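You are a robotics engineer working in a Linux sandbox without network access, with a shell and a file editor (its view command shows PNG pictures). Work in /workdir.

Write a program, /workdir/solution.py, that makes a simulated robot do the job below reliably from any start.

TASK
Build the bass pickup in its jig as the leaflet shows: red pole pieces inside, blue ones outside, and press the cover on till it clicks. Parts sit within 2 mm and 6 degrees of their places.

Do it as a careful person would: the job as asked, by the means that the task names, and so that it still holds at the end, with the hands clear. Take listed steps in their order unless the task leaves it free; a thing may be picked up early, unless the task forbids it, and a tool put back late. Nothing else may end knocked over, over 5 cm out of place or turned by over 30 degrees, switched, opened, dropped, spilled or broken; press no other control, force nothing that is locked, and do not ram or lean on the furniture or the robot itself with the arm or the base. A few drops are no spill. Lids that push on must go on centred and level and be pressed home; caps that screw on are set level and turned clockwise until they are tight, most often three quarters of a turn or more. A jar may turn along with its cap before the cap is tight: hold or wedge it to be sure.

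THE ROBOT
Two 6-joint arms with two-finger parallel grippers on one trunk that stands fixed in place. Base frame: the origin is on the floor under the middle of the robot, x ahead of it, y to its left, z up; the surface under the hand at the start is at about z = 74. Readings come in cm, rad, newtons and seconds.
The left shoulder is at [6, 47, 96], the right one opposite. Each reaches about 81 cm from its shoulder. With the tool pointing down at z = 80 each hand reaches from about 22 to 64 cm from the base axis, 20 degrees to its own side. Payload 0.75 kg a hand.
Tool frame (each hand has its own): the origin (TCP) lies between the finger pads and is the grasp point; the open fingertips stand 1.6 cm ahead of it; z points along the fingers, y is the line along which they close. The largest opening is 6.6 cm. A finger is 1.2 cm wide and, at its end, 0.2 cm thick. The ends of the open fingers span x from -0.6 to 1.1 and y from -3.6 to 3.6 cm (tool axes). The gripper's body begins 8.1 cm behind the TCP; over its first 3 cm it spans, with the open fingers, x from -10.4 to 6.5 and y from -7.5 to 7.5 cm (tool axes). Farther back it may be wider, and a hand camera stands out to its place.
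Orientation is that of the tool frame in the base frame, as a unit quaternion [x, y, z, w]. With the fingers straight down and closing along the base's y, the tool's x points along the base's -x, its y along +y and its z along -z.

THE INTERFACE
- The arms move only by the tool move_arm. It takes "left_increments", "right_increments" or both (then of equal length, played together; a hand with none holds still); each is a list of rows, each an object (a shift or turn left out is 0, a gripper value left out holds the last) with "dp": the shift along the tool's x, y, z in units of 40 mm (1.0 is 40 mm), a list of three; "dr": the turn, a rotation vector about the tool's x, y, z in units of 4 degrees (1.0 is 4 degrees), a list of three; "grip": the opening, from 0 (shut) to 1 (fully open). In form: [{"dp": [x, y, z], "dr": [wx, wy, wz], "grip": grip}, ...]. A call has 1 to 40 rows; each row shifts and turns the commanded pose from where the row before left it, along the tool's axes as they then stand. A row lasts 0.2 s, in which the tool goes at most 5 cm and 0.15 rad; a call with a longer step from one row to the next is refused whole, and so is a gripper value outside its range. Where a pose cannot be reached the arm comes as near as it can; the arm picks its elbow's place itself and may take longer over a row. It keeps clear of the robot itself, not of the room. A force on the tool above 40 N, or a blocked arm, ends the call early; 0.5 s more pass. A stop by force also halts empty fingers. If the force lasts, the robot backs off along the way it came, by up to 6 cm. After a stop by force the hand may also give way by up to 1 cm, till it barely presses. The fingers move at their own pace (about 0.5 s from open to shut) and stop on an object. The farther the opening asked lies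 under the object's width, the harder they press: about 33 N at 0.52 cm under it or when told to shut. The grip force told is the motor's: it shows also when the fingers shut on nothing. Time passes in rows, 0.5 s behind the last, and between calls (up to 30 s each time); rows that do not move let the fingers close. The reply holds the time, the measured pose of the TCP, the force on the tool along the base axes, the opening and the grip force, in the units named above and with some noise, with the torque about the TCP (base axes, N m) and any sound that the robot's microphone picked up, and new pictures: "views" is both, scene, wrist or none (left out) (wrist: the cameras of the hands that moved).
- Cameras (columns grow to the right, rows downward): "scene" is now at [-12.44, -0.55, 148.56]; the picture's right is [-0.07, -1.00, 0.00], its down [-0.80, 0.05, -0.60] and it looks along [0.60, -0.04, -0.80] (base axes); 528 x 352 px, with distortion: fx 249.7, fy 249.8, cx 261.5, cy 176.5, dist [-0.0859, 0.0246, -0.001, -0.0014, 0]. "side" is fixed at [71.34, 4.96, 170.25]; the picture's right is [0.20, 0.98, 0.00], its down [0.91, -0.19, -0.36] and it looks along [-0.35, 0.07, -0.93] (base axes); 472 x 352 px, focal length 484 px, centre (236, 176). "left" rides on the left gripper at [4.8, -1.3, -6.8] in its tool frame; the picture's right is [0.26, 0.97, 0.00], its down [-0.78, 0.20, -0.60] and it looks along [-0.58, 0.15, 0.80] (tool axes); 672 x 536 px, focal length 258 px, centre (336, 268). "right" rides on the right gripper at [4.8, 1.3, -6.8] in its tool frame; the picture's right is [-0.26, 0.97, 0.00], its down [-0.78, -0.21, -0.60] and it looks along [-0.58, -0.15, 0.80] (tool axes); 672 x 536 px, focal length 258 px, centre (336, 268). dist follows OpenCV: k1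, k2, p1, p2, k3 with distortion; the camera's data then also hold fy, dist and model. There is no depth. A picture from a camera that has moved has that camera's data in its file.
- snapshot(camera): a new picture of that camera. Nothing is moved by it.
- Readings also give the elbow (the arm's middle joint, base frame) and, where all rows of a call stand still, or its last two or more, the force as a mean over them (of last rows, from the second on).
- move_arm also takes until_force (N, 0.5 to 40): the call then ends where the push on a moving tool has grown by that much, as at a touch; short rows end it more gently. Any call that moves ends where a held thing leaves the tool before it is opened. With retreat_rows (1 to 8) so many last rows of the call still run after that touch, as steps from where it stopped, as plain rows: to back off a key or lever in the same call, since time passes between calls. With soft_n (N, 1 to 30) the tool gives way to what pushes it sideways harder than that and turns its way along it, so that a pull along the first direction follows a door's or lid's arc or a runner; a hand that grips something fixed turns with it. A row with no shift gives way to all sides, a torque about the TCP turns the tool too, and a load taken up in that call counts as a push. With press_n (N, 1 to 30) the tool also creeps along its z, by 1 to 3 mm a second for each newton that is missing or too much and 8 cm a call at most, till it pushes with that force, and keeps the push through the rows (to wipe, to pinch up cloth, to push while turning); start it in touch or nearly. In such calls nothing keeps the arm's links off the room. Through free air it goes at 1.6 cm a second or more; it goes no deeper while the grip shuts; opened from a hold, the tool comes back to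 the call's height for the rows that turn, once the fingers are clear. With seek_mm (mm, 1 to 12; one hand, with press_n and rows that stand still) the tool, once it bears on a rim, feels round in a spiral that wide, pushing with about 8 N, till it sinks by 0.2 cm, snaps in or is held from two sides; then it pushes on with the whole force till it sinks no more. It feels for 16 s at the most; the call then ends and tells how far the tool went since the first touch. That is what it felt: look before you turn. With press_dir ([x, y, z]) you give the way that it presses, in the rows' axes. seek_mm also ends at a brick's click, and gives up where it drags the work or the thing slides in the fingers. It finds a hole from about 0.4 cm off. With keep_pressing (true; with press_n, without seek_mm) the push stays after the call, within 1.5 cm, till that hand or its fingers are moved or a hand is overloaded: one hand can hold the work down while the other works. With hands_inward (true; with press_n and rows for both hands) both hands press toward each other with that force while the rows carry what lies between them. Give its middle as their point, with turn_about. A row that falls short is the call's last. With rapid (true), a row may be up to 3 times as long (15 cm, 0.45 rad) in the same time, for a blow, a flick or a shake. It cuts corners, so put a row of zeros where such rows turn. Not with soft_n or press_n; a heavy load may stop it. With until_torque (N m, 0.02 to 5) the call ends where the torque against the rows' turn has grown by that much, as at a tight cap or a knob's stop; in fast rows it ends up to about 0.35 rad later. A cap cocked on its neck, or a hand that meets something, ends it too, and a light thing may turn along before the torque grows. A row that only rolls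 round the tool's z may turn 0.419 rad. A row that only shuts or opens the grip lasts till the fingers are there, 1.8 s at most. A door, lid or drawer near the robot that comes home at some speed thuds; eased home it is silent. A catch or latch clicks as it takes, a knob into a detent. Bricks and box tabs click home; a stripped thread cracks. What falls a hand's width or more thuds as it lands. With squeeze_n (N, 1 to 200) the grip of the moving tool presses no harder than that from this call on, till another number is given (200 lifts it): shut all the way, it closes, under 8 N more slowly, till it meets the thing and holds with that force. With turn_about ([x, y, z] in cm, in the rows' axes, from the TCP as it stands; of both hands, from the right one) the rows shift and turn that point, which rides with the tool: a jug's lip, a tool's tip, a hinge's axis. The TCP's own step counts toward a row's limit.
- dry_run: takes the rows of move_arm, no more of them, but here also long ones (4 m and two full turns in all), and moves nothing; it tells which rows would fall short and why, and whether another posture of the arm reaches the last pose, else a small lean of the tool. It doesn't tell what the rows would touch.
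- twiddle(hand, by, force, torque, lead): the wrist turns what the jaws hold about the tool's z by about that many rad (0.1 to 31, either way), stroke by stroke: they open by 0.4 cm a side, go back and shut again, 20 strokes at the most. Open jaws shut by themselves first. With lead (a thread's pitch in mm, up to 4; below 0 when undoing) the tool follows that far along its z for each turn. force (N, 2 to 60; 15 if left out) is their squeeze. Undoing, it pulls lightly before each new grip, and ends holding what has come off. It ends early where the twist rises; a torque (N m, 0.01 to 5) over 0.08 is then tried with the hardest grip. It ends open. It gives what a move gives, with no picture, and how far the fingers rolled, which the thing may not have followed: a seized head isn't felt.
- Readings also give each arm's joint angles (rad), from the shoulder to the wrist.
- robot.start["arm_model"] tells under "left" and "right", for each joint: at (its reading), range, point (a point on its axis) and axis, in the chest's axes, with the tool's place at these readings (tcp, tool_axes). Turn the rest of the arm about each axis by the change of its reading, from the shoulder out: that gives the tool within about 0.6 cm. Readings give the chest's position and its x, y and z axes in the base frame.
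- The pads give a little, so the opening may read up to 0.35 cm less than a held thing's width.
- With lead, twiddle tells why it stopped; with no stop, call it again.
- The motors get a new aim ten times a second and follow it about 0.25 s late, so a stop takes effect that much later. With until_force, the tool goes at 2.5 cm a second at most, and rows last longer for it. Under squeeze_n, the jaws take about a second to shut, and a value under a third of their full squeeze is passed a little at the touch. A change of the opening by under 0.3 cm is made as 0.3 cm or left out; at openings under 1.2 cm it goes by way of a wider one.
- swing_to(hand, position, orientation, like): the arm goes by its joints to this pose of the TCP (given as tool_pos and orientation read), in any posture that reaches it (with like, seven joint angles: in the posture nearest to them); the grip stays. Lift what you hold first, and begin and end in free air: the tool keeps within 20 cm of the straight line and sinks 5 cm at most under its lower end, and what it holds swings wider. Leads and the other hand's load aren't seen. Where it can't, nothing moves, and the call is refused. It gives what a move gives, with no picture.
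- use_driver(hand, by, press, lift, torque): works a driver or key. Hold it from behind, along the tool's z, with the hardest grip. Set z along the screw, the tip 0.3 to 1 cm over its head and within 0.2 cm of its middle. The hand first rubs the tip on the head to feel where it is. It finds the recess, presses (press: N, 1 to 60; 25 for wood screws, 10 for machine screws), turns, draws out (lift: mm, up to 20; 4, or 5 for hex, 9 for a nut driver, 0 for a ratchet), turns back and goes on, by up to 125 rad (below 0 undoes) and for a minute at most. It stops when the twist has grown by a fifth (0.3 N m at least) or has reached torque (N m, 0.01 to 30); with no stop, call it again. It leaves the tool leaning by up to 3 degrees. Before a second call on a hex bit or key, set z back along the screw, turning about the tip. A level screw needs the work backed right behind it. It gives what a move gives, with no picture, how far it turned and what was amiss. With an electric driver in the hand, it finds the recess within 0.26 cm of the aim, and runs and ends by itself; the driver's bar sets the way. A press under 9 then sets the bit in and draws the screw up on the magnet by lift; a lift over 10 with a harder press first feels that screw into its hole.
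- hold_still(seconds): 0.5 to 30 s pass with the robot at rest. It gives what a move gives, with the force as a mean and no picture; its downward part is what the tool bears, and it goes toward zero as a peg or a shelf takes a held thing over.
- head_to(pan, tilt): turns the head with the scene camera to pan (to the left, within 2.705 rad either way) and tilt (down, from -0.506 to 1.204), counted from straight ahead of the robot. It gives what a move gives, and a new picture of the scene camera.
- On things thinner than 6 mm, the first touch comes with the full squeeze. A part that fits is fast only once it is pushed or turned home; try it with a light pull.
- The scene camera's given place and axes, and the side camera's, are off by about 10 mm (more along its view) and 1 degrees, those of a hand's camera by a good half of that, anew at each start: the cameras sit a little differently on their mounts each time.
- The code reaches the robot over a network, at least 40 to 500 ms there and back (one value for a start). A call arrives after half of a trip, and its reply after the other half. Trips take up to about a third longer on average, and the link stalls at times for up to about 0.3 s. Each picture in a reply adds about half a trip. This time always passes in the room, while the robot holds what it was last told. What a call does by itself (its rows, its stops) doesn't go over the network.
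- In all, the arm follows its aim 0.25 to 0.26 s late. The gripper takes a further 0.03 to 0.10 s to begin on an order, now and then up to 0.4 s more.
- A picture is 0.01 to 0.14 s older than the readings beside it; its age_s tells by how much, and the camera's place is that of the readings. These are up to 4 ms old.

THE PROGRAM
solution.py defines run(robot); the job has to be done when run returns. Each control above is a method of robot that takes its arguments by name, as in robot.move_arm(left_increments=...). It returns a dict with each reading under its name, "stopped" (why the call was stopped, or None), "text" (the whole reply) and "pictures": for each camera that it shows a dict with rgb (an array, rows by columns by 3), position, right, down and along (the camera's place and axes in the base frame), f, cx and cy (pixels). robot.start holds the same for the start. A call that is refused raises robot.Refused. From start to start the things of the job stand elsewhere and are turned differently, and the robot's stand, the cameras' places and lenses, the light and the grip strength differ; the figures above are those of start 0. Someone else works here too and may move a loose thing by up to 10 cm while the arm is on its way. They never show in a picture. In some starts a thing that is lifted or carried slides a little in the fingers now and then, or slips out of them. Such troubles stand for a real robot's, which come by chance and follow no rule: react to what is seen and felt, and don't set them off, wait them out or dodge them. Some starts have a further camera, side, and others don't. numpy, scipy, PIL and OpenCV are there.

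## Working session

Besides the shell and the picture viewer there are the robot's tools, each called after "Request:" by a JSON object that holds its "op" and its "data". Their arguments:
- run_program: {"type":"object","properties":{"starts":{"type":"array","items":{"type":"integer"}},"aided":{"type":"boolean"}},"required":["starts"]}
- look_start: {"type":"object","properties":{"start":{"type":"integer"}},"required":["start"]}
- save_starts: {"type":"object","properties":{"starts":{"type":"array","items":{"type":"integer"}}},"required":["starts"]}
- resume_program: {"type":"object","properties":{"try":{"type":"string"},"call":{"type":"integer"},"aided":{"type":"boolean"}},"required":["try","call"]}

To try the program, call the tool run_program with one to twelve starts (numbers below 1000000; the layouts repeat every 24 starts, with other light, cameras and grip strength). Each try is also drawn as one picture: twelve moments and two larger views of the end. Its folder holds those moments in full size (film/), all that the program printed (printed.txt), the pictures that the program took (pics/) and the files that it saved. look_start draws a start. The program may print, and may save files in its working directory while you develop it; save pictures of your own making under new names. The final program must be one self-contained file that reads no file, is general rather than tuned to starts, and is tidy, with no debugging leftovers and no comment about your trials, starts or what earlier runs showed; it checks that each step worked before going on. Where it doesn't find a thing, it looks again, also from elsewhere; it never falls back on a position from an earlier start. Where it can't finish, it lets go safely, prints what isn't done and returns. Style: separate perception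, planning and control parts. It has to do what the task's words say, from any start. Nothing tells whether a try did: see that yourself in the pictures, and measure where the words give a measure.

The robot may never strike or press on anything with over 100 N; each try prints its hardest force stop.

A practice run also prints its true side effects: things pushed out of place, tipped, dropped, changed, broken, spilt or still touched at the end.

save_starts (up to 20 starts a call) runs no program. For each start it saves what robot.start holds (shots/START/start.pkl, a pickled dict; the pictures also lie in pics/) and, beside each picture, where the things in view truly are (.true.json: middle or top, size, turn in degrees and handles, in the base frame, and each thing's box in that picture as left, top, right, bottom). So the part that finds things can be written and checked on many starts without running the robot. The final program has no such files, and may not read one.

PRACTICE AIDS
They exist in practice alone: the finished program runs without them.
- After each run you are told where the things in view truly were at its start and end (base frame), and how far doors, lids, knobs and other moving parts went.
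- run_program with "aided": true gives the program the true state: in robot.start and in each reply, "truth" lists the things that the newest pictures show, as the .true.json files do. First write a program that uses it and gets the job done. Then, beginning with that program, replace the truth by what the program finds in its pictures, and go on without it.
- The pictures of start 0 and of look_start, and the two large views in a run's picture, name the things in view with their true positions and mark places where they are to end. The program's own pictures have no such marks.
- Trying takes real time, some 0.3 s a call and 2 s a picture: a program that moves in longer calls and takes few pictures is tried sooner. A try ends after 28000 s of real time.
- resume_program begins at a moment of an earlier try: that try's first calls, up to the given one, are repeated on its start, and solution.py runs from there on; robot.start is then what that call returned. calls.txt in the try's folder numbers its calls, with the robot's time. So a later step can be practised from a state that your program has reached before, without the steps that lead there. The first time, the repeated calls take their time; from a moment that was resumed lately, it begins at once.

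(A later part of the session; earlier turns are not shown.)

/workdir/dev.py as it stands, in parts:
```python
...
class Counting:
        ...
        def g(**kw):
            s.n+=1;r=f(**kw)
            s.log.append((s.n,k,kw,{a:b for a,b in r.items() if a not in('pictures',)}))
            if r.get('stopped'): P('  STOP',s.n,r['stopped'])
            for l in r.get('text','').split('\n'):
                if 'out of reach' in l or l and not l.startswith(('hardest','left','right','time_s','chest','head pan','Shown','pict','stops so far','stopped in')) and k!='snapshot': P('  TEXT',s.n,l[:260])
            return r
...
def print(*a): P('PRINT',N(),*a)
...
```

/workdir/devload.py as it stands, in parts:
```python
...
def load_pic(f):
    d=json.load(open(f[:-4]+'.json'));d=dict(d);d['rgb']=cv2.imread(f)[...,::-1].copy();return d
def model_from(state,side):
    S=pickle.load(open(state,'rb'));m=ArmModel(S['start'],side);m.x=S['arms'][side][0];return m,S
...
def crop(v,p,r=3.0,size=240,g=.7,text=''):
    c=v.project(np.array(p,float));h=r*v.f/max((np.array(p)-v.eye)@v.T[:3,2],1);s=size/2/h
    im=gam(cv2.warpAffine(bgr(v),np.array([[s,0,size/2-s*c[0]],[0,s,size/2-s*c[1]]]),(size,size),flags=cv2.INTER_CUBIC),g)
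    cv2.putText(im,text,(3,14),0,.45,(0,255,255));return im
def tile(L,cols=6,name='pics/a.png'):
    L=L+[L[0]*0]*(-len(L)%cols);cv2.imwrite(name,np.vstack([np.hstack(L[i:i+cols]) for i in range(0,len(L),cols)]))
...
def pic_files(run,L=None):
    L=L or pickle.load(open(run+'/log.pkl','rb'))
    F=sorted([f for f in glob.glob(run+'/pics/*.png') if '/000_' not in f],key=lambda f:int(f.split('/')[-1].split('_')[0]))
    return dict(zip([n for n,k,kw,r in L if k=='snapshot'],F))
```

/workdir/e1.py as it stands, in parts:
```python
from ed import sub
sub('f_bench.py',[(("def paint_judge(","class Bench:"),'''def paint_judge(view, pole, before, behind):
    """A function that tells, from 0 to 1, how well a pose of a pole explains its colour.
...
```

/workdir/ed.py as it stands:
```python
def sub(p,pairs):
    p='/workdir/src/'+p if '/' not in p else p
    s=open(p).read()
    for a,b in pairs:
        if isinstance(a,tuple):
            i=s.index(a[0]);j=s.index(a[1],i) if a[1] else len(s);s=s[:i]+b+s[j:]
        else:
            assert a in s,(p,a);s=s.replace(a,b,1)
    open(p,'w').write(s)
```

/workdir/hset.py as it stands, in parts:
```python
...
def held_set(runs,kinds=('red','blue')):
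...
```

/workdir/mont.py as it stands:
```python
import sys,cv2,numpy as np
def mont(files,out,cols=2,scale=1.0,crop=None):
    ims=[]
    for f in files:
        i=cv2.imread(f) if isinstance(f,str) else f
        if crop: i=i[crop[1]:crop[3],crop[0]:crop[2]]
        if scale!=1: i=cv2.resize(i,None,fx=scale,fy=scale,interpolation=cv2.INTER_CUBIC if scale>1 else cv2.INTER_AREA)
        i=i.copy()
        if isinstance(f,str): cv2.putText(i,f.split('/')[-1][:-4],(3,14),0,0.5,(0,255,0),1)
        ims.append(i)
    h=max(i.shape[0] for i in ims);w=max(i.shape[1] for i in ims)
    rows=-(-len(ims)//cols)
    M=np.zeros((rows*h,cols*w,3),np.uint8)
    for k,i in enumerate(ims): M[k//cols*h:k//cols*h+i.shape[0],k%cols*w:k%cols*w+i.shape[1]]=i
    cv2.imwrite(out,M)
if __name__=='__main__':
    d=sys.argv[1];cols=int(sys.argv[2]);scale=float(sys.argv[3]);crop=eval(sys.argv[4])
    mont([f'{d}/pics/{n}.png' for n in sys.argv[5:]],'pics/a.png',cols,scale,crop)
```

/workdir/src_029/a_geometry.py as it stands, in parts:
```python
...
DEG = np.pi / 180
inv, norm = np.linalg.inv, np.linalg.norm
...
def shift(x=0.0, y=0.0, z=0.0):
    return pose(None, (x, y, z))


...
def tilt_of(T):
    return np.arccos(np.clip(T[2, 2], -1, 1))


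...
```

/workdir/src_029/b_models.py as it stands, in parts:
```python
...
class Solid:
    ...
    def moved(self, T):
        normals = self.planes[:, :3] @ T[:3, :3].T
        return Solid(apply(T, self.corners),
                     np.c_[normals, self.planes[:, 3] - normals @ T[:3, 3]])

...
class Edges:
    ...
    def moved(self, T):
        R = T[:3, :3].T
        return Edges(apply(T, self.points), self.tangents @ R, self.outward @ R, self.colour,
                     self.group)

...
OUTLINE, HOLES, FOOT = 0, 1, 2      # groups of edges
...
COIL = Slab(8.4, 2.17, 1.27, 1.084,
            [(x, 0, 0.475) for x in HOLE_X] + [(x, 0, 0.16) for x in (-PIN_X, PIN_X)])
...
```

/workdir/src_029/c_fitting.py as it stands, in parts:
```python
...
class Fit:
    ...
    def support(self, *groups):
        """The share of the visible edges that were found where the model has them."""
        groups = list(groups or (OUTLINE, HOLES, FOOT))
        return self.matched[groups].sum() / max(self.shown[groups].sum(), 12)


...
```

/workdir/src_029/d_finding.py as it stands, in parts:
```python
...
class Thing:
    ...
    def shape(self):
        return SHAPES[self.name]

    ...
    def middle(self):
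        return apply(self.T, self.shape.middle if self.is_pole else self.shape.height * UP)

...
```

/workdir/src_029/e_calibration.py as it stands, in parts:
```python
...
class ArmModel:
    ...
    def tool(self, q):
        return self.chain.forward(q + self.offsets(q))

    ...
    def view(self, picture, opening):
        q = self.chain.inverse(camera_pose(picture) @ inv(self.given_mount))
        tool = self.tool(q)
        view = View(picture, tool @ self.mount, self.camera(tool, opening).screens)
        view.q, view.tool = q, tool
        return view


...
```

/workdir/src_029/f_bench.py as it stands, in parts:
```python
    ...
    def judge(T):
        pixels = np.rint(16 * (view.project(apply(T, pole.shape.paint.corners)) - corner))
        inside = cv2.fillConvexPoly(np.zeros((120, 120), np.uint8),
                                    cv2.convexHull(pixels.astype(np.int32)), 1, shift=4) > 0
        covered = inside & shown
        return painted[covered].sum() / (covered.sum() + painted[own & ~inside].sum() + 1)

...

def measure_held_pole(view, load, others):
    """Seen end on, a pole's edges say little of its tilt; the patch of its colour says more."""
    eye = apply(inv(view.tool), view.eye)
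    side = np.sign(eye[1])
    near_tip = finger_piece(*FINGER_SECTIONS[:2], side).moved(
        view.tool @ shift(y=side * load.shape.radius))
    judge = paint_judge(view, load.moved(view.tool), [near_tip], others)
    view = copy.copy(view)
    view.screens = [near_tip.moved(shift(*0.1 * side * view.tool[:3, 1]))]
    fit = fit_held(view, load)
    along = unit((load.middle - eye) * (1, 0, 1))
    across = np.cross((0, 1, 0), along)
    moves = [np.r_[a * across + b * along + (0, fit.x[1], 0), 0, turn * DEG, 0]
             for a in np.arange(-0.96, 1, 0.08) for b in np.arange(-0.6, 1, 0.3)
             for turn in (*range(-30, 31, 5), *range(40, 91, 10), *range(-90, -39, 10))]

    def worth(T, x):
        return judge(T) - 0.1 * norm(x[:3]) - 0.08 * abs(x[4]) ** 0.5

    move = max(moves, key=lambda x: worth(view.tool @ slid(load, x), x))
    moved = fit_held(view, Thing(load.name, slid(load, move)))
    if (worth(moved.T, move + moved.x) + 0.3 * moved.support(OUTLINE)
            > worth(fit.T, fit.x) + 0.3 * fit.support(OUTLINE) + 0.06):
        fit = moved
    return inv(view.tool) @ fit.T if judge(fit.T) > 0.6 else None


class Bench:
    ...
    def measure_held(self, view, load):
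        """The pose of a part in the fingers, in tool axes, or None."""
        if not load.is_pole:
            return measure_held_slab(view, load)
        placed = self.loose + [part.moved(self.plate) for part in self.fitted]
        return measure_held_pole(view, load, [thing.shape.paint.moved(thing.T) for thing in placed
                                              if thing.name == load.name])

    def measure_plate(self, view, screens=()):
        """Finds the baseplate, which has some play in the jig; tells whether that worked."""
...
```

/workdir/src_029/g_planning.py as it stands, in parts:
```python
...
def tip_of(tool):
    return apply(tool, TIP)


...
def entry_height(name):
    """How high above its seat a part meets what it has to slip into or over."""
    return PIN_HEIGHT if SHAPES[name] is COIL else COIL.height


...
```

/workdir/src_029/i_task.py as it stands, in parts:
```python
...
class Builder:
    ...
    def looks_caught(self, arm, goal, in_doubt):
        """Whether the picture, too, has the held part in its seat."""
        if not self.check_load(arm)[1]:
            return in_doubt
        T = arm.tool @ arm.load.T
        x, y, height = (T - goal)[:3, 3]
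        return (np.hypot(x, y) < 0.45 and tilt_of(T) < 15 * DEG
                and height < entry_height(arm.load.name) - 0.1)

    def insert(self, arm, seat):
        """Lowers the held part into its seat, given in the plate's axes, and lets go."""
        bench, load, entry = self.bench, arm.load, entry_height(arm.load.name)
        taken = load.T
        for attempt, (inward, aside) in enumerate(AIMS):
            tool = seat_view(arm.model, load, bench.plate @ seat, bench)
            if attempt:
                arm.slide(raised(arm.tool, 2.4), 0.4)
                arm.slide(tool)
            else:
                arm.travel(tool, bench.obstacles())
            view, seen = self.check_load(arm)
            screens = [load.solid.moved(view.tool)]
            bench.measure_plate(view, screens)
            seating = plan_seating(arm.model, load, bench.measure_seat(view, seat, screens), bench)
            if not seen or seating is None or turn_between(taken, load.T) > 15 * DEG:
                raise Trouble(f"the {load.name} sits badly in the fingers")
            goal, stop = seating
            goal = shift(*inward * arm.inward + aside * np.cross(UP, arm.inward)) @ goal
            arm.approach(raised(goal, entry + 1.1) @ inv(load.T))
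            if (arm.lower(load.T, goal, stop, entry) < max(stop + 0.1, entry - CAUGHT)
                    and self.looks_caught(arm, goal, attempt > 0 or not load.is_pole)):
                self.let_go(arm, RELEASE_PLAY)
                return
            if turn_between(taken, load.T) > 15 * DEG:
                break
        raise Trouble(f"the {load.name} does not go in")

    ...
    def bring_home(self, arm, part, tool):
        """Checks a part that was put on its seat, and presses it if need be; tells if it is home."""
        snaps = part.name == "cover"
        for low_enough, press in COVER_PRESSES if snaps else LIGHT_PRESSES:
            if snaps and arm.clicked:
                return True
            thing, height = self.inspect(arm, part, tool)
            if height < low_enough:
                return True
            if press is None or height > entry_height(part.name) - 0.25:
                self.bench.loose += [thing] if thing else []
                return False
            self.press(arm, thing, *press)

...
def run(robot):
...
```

```bash
cd /workdir && sed -n '/PRINT 488/,/PLAN 5[3-9]/p' runs/029_start8/dev.txt | cut -c1-300; python3 - <<'E'
from devload import *
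I=[]
for run,ns,side in(('runs/029_start8',(250,271,291,473,488,490,339),'left'),('runs/029_start9',(556,560),'right'),('runs/029_start18',(283,),'left'),('runs/029_start44',(325,353),'left')):
    F=pic_files(run);L={n:r for n,k,kw,r in pickle.load(open(run+'/log.pkl','rb'))}
    for n in ns:
        side='left' if 'left' in F[n].split('/')[-1] else 'right'
        m,S=model_from(sorted(glob.glob(run+'/state_*.pkl'))[0],side);v=m.view(load_pic(F[n]),1.15)
        c=tip_of(v.tool) if n!=560 else S['jig'][:3,3]
        I.append(crop(v,c,2.2 if 'start9' not in run else 6,260,.7,'%s %d'%(run[9:],n)))
        print(run,n,[(t['name'][:9],t['centre'],t['tilt']) for t in L[n].get('truth',[]) if (t['tilt']>1 or t['centre'][2]>76.75) and 'leaf' not in t['name']])
tile(I,6)
E
```

```text
PRINT 488 Trying again: the blue pole does not go in.
checkpoint 488 t=742 15:36:36
  held 490 [-5.1 0.0 0.7|0.2 15.7 -0.1]
  held 493 [-0.3 -0.1 1.5|-0.3 0.2 -0.1]
  lower 494 -0.10 9 n-0.6,-0.4,-0.6
PLAN 504 blue pole [35.93 -2.97] seat L  lean -9 off 0.0 cost 2.8 span 56.0 56.5 (2.7s)
  lower 508 0.05 15 p-0.0,-0.1,0.5
  held 526 [-1.0 -0.7 0.5|-0.1 0.4 -0.0]
  lower 527 0.40 17 n0.1,-2.7,19.7 n0.9,-0.3,18.2 n0.8,-0.2,17.9 n0.5,-0.2,17.5 n-0.1,-0.2,17.3 p-0.6,-0.3,15.6 n0.4,-0.2,14.9 p0.5,-0.3,14.5 n0.5,0.6,11.8 n2.2,0.8,11.7 n0.3,0.7,9.6 p0.3,0.7,9.5 p0.1,0.8,8.2 p0.1,0.8,7.1 p0.2,0.7,5.2 p0.1,0.8,4.2
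  held 544 [-0.2 -0.1 0.2|-0.0 0.5 -0.0]
  fitted 548 blue pole [-0.3 -0.0 0.4|0.0 -0.0 0.0]
checkpoint 548 t=817 15:38:46
PLAN 548 blue pole [61.17 10.26] seat L  lean -27 off 0.0 cost 3.7 span 57.4 56.7 (1.5s)
runs/029_start8 250 [('tall red ', [52.9, 3.6, 80.3], 1), ('silver-to', [45.7, -77.6, 81.1], 0), ('valve cag', [45.7, -80.0, 82.6], 0)]
runs/029_start8 271 [('tall red ', [53.0, 4.1, 76.8], 1), ('silver-to', [45.7, -77.6, 81.1], 0), ('valve cag', [45.7, -80.0, 82.6], 0)]
runs/029_start8 291 [('tall red ', [53.0, 4.1, 76.8], 1), ('silver-to', [45.7, -77.6, 81.1], 0), ('valve cag', [45.7, -80.0, 82.6], 0)]
runs/029_start8 473 [('short blu', [50.7, 7.6, 80.2], 1), ('silver-to', [45.7, -77.6, 81.1], 0), ('valve cag', [45.7, -80.0, 82.6], 0)]
runs/029_start8 488 [('short blu', [50.7, 7.8, 77.0], 2), ('silver-to', [45.7, -77.6, 81.1], 0), ('valve cag', [45.7, -80.0, 82.6], 0)]
runs/029_start8 490 [('short blu', [50.8, 7.5, 80.9], 2), ('silver-to', [45.7, -77.6, 81.1], 0), ('valve cag', [45.7, -80.0, 82.6], 0)]
runs/029_start8 339 [('tall red ', [50.7, 6.0, 76.8], 2), ('silver-to', [45.7, -77.6, 81.1], 0), ('valve cag', [45.7, -80.0, 82.6], 0)]
runs/029_start9 556 [('pickup co', [52.1, 0.3, 77.3], 8)]
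runs/029_start9 560 [('pickup co', [52.1, 0.2, 77.2], 8)]
runs/029_start18 283 [('tall red ', [53.2, 8.9, 77.3], 1), ('thumb nut', [45.7, -67.2, 88.2], 0), ('silver-to', [45.7, -72.6, 81.1], 0), ('valve cag', [45.7, -75.0, 82.6], 0), ('amplifier', [47.9, -75.0, 81.3], 0)]
runs/029_start44 325 [('tall red ', [57.7, -0.9, 80.2], 0)]
runs/029_start44 353 [('tall red ', [58.0, -1.1, 77.0], 5)]
```

View /workdir/pics/a.png

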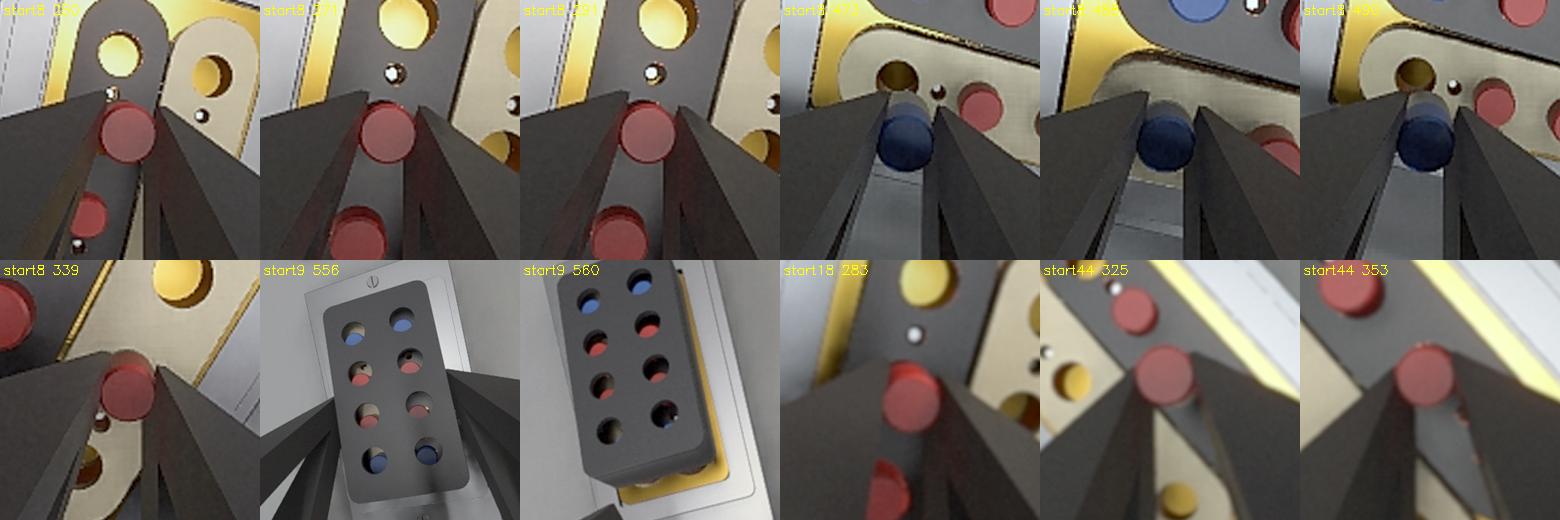

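```bash
cd /workdir && python3 - <<'E'
from ed import sub
sub('f_bench.py',[("def measure_held_pole(view, load, others):","def measure_held_pole(view, load, others, screens):"),
("    view.screens = [near_tip.moved(shift(*0.1 * side * view.tool[:3, 1]))]\n","    view.screens = screens + [near_tip.moved(shift(*0.1 * side * view.tool[:3, 1]))]\n"),
("""        return measure_held_pole(view, load, [thing.shape.paint.moved(thing.T) for thing in placed
                                              if thing.name == load.name])
""","""        return measure_held_pole(
            view, load, [thing.shape.paint.moved(thing.T) for thing in placed if thing.name == load.name],
            [thing.solid for thing in placed if thing.shape is COIL])
"""),
("    move = max(moves","    measure_held_pole.dbg=[judge(view.tool@load.T),judge(fit.T),fit.support(OUTLINE),fit.x[4]/DEG]\n    move = max(moves"),
("    if (worth(moved.T","    measure_held_pole.dbg+=[judge(moved.T),moved.support(OUTLINE),(move+moved.x)[4]/DEG,norm((move+moved.x)[:3])]\n    if (worth(moved.T")])
E
cat > an2.py <<'E'
from hset import *
runs=sys.argv[1:]
prev=None
for d in held_set(runs):
    b=d['bench'];v=d['v'];ld=d['load'];t=time.time()
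    b.loose=[t for t in b.loose if t.name!=ld.name or norm(t.middle[:2]-b.plate[:2,3])<5]
    if d['k'] and prev is not None: ld.T=prev
    h=b.measure_held(v,ld);g=measure_held_pole.dbg
    if h is not None: prev=h
    elif not d['k']: prev=None
    e=None if h is None else tilt_of(v.tool@h)/DEG
    if e is None or d['tilt']>7 or abs(e-d['tilt'])>4 or g[1]<.68 or d['k'] and norm((h-ld.T)[:3,3])>.25: print('\n'+d['run'],d['n'],'k%d'%d['k'],d['lean'],'true',d['tilt'],'est',e and round(e),np.array(g),h is not None and (h-ld.T)[:3,3]*10,end=' ')
    else: print('%d'%(g[1]*100),end=' ')
E
(python3 an2.py runs/029_start{8,18,26,30} runs/025_start{6,2} > o1.txt 2>&1 & python3 an2.py runs/029_start{44,39,5,9} runs/025_start7 > o2.txt 2>&1; wait); cat o1.txt o2.txt | cut -c1-260
```

```text
81 69 68 
029_8 271 k1 -24 true 1 est None [ 0.57  0.58  0.88  0.53  0.59  0.85  0.17  0.20] False 
029_8 274 k2 -24 true 1 est 1 [ 0.66  0.67  0.95 -0.54  0.68  0.86 -2.10  0.50] [ 0.32 -0.11 -0.99] 
029_8 291 k3 -24 true 1 est None [ 0.57  0.58  0.87  0.96  0.57  0.76  0.96  0.52] False 91 88 80 82 94 90 92 87 90 
029_8 488 k1 -12 true 2 est 16 [  0.79   0.78   0.78   0.46   0.88   0.81 -15.18   0.06] [-4.13  0.24 -1.86] 
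029_8 490 k2 -12 true 2 est 2 [ 0.82  0.84  0.43 -0.72  0.91  0.73 14.21  0.10] [ 4.44 -0.16  0.85] 95 91 83 91 94 79 77 77 68 86 84 
029_18 349 k0 -33 true 1 est 1 [ 0.55  0.65  0.94 -0.06  0.66  0.92  0.00  0.33] [-1.82 -0.59 -0.04] 
029_18 375 k1 -33 true 10 est 1 [ 0.79  0.84  0.96 -0.25  0.83  0.95 -0.08  0.26] [ 0.13  0.20  0.00] 
029_18 406 k2 -33 true 10 est 0 [ 0.86  0.85  0.95  0.09  0.86  0.89  0.15  0.22] [-0.51 -0.09  0.48] 87 87 88 85 88 89 90 88 
029_26 266 k0 -6 true 1 est 1 [ 0.58  0.66  0.66 -0.36  0.65  0.66 -0.30  0.14] [-1.40  0.05 -0.42] 84 83 73 92 81 76 73 91 89 92 88 88 90 87 86 85 
029_30 247 k1 -12 true 9 est 8 [  0.82   0.86   0.90  -7.71   0.88   0.95 -10.57   0.23] [-2.68 -0.09 -0.57] 78 
029_30 284 k1 -21 true 1 est 1 [ 0.62  0.62  0.78 -0.35  0.66  0.87 -0.37  0.34] [-0.08  0.06 -0.08] 91 
029_30 343 k1 -6 true 8 est 7 [ 0.71  0.78  0.88 -6.24  0.78  0.87 -8.70  0.25] [-2.60  0.14  0.12] 77 
029_30 389 k1 -33 true 9 est 1 [ 0.86  0.84  0.95  3.07  0.85  0.82  1.35  0.14] [ 0.79 -0.05  0.93] 91 94 93 90 
029_30 516 k1 -18 true 6 est 1 [ 0.82  0.87  0.76 -1.38  0.86  0.89 -4.97  0.29] [ 0.04  0.16 -0.70] 90 76 84 86 88 83 93 82 
025_6 366 k1 -33 true 30 est 28 [  0.71   0.72   0.53   0.20   0.93   0.98  25.36   0.06] [ 8.77  0.12  1.85] 
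025_6 405 k2 -33 true 56 est 1 [ 0.67  0.75  0.33  1.32  0.75  0.32  1.88  0.17] [ 1.88  0.96  0.31] 
025_6 433 k3 -33 true 75 est 18 [ 0.83  0.79  0.46 -1.78  0.79  0.42 -3.41  0.07] [-0.01 -0.19  0.50] 
025_6 465 k4 -33 true 76 est 21 [ 0.71  0.66  0.49  0.88  0.68  0.48 -2.62  0.03] [ 0.73 -0.08  0.06] 
025_6 490 k5 -33 true 74 est 22 [ 0.72  0.70  0.48  2.68  0.75  0.50 -2.48  0.03] [ 1.10  0.09 -0.43] 
025_6 492 k6 -33 true 75 est 22 [ 0.73  0.73  0.51 -0.97  0.84  0.39 -1.34  0.18] [-0.40 -0.08  0.39] 93 91 
025_6 528 k2 -48 true 22 est 24 [ 0.91  0.90  0.99 -0.06  0.91  0.99  0.99  0.03] [-0.12 -0.04  0.16] 
025_6 562 k0 -42 true 18 est 17 [ 0.74  0.87  0.66 -0.95  0.87  0.81 13.50  0.25] [ 0.52 -0.47  0.37] 
025_6 564 k1 -42 true 34 est 33 [ 0.84  0.88  0.71  2.66  0.88  0.72  2.59  0.12] [ 0.53 -0.00  1.49] 
025_6 566 k2 -42 true 25 est 26 [ 0.91  0.89  0.59 -2.66  0.89  0.59 -2.64  0.02] [-0.90 -0.15 -0.63] 92 88 89 93 91 92 88 91 83 
025_2 515 k1 -42 true 23 est 23 [ 0.90  0.91  0.89 -2.95  0.91  0.90 -2.96  0.03] [-0.94  0.08 -0.05] 72 73 87 82 80 89 86 88 92 
029_44 499 k1 -33 true 3 est 4 [ 0.89  0.91  0.94  4.40  0.92  0.93  4.82  0.33] [ 2.12 -0.25 -1.65] 90 89 86 89 90 90 94 86 91 68 
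029_39 276 k1 -30 true 1 est 2 [ 0.63  0.65  0.96  0.65  0.67  0.96  0.04  0.46] [ 0.70 -0.14 -0.77] 76 89 88 75 74 74 76 87 86 90 87 89 89 91 92 87 87 73 87 88 89 83 83 92 88 91 90 77 82 90 89 81 77 83 86 87 90 76 83 89 87 87 88 90 87 83 83 77 72 82 83 
025_7 321 k0 -36 true 1 est 3 [ 0.31  0.51  0.18 -2.69  0.67  0.88 -2.12  0.45] [-4.69  0.90  1.45] 
025_7 323 k1 -36 true 1 est 4 [ 0.64  0.64  0.94 -0.26  0.64  0.91  0.99  0.25] [-0.09  0.04  0.11] 82 85 82 87 87 93 86 
```

```bash
cd /workdir && python3 - <<'E'
from ed import sub
sub('f_bench.py',[("    measure_held_pole.dbg=[judge(view.tool@load.T),judge(fit.T),fit.support(OUTLINE),fit.x[4]/DEG]\n",""),
("    measure_held_pole.dbg+=[judge(moved.T),moved.support(OUTLINE),(move+moved.x)[4]/DEG,norm((move+moved.x)[:3])]\n",""),
("fit.support(OUTLINE) + 0.06):","fit.support(OUTLINE) + 0.1):"),
("if judge(fit.T) > 0.6 else None","if min(judge(fit.T), fit.support(OUTLINE)) > 0.5 else None")])
sub('i_task.py',[(("        T = arm.tool @ arm.load.T\n        x, y, height","    def insert"),'''        T = inv(goal) @ arm.tool @ arm.load.T
        return (norm(T[:2, 3]) < 0.45 and T[2, 3] < entry_height(arm.load.name) - 0.1
                and tilt_of(T) < (15 if arm.load.is_pole else 5) * DEG)

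'''),
("height > entry_height(part.name) - 0.25:","height > (0.55 if snaps else entry_height(part.name) - 0.25):")])
E
python3 - <<'E'
import json,glob,collections
d=json.load(open('/workdir/shots/5/pics/000_scene.true.json'));print(d.keys(),[k for k in d['things'][0]]);print({k:v for k,v in d.items() if k!='things'})
E
python3 - <<'E'
import cv2,numpy as np,json
I=[]
for n in range(24):
    d=json.load(open(f'/workdir/shots/{n}/pics/000_scene.true.json'))
    t=[t for t in d['things'] if 'pickup leaflet' in t['name']]
    if not t: continue
    k=[k for k in t[0] if 'box' in k][0];l,tp,r,b=map(int,t[0][k]);im=cv2.imread(f'/workdir/shots/{n}/pics/000_scene.png')[max(tp,0):b,max(l,0):r]
    I.append(cv2.putText(cv2.resize(im,(400,260),interpolation=cv2.INTER_CUBIC),str(n),(3,20),0,.7,(0,0,255),2))
print(len(I));I=I[:16];I+=[I[0]*0]*(-len(I)%4);cv2.imwrite('/workdir/pics/a.png',np.vstack([np.hstack(I[i:i+4]) for i in range(0,len(I),4)]))
E
```

```text
dict_keys(['time_s', 'things']) ['name', 'centre', 'size', 'yaw', 'tilt', 'foot_top_z', 'box']
{'time_s': 0.0}
8
```

View /workdir/pics/a.png

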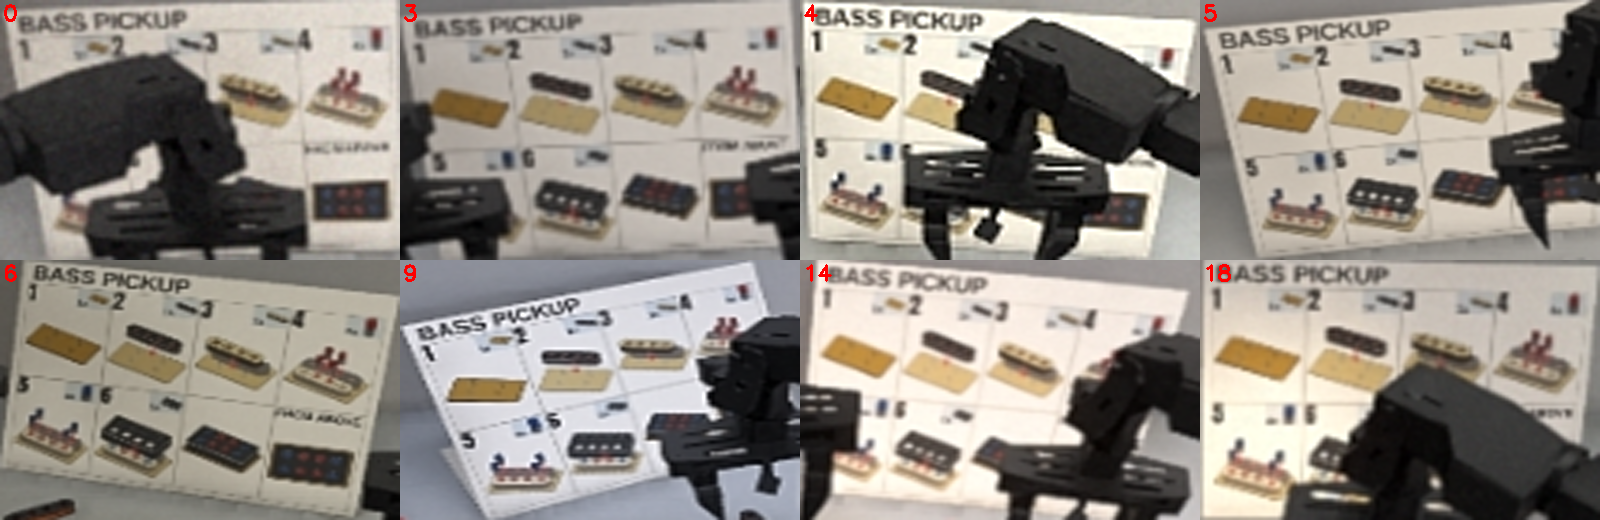

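```bash
cd /workdir; ls; wc -l src/*.py; cat build.sh bd.sh
```

```text
an.py
an2.py
an3.py
bd.sh
build.sh
cal3.pkl
dev.py
dev0.py
dev1.py
devlib.py
devload.py
e1.py
ed.py
ent.py
exp1.py
exp2.py
exp3.py
exp4.py
exp5.py
exp6.py
exp7.py
explib.py
full.py
hd.py
hset.py
ins.py
kin0.py
lay.py
lead.py
lg.py
mall.sh
mk.sh
mock.py
mocks
mont.py
o1.txt
o2.txt
pics
plot.py
pnp3.pkl
runs
shots
sight3.pkl
solution.py
src
src_029
start0
tab.py
vis0.py
  145 src/a_geometry.py
  260 src/b_models.py
  190 src/c_fitting.py
  261 src/d_finding.py
   87 src/e_calibration.py
  209 src/f_bench.py
  474 src/g_planning.py
  239 src/h_control.py
  319 src/i_task.py
 2184 total
#!/bin/bash
# usage: build.sh [extra dev file]
cd /workdir; cat src/[a-z]_*.py $1 > solution.py; python3 -c "import ast;ast.parse(open('solution.py').read())"
#!/bin/bash
cd /workdir; cat devlib.py ${1:-full.py} > dev.py; ./build.sh dev.py
```

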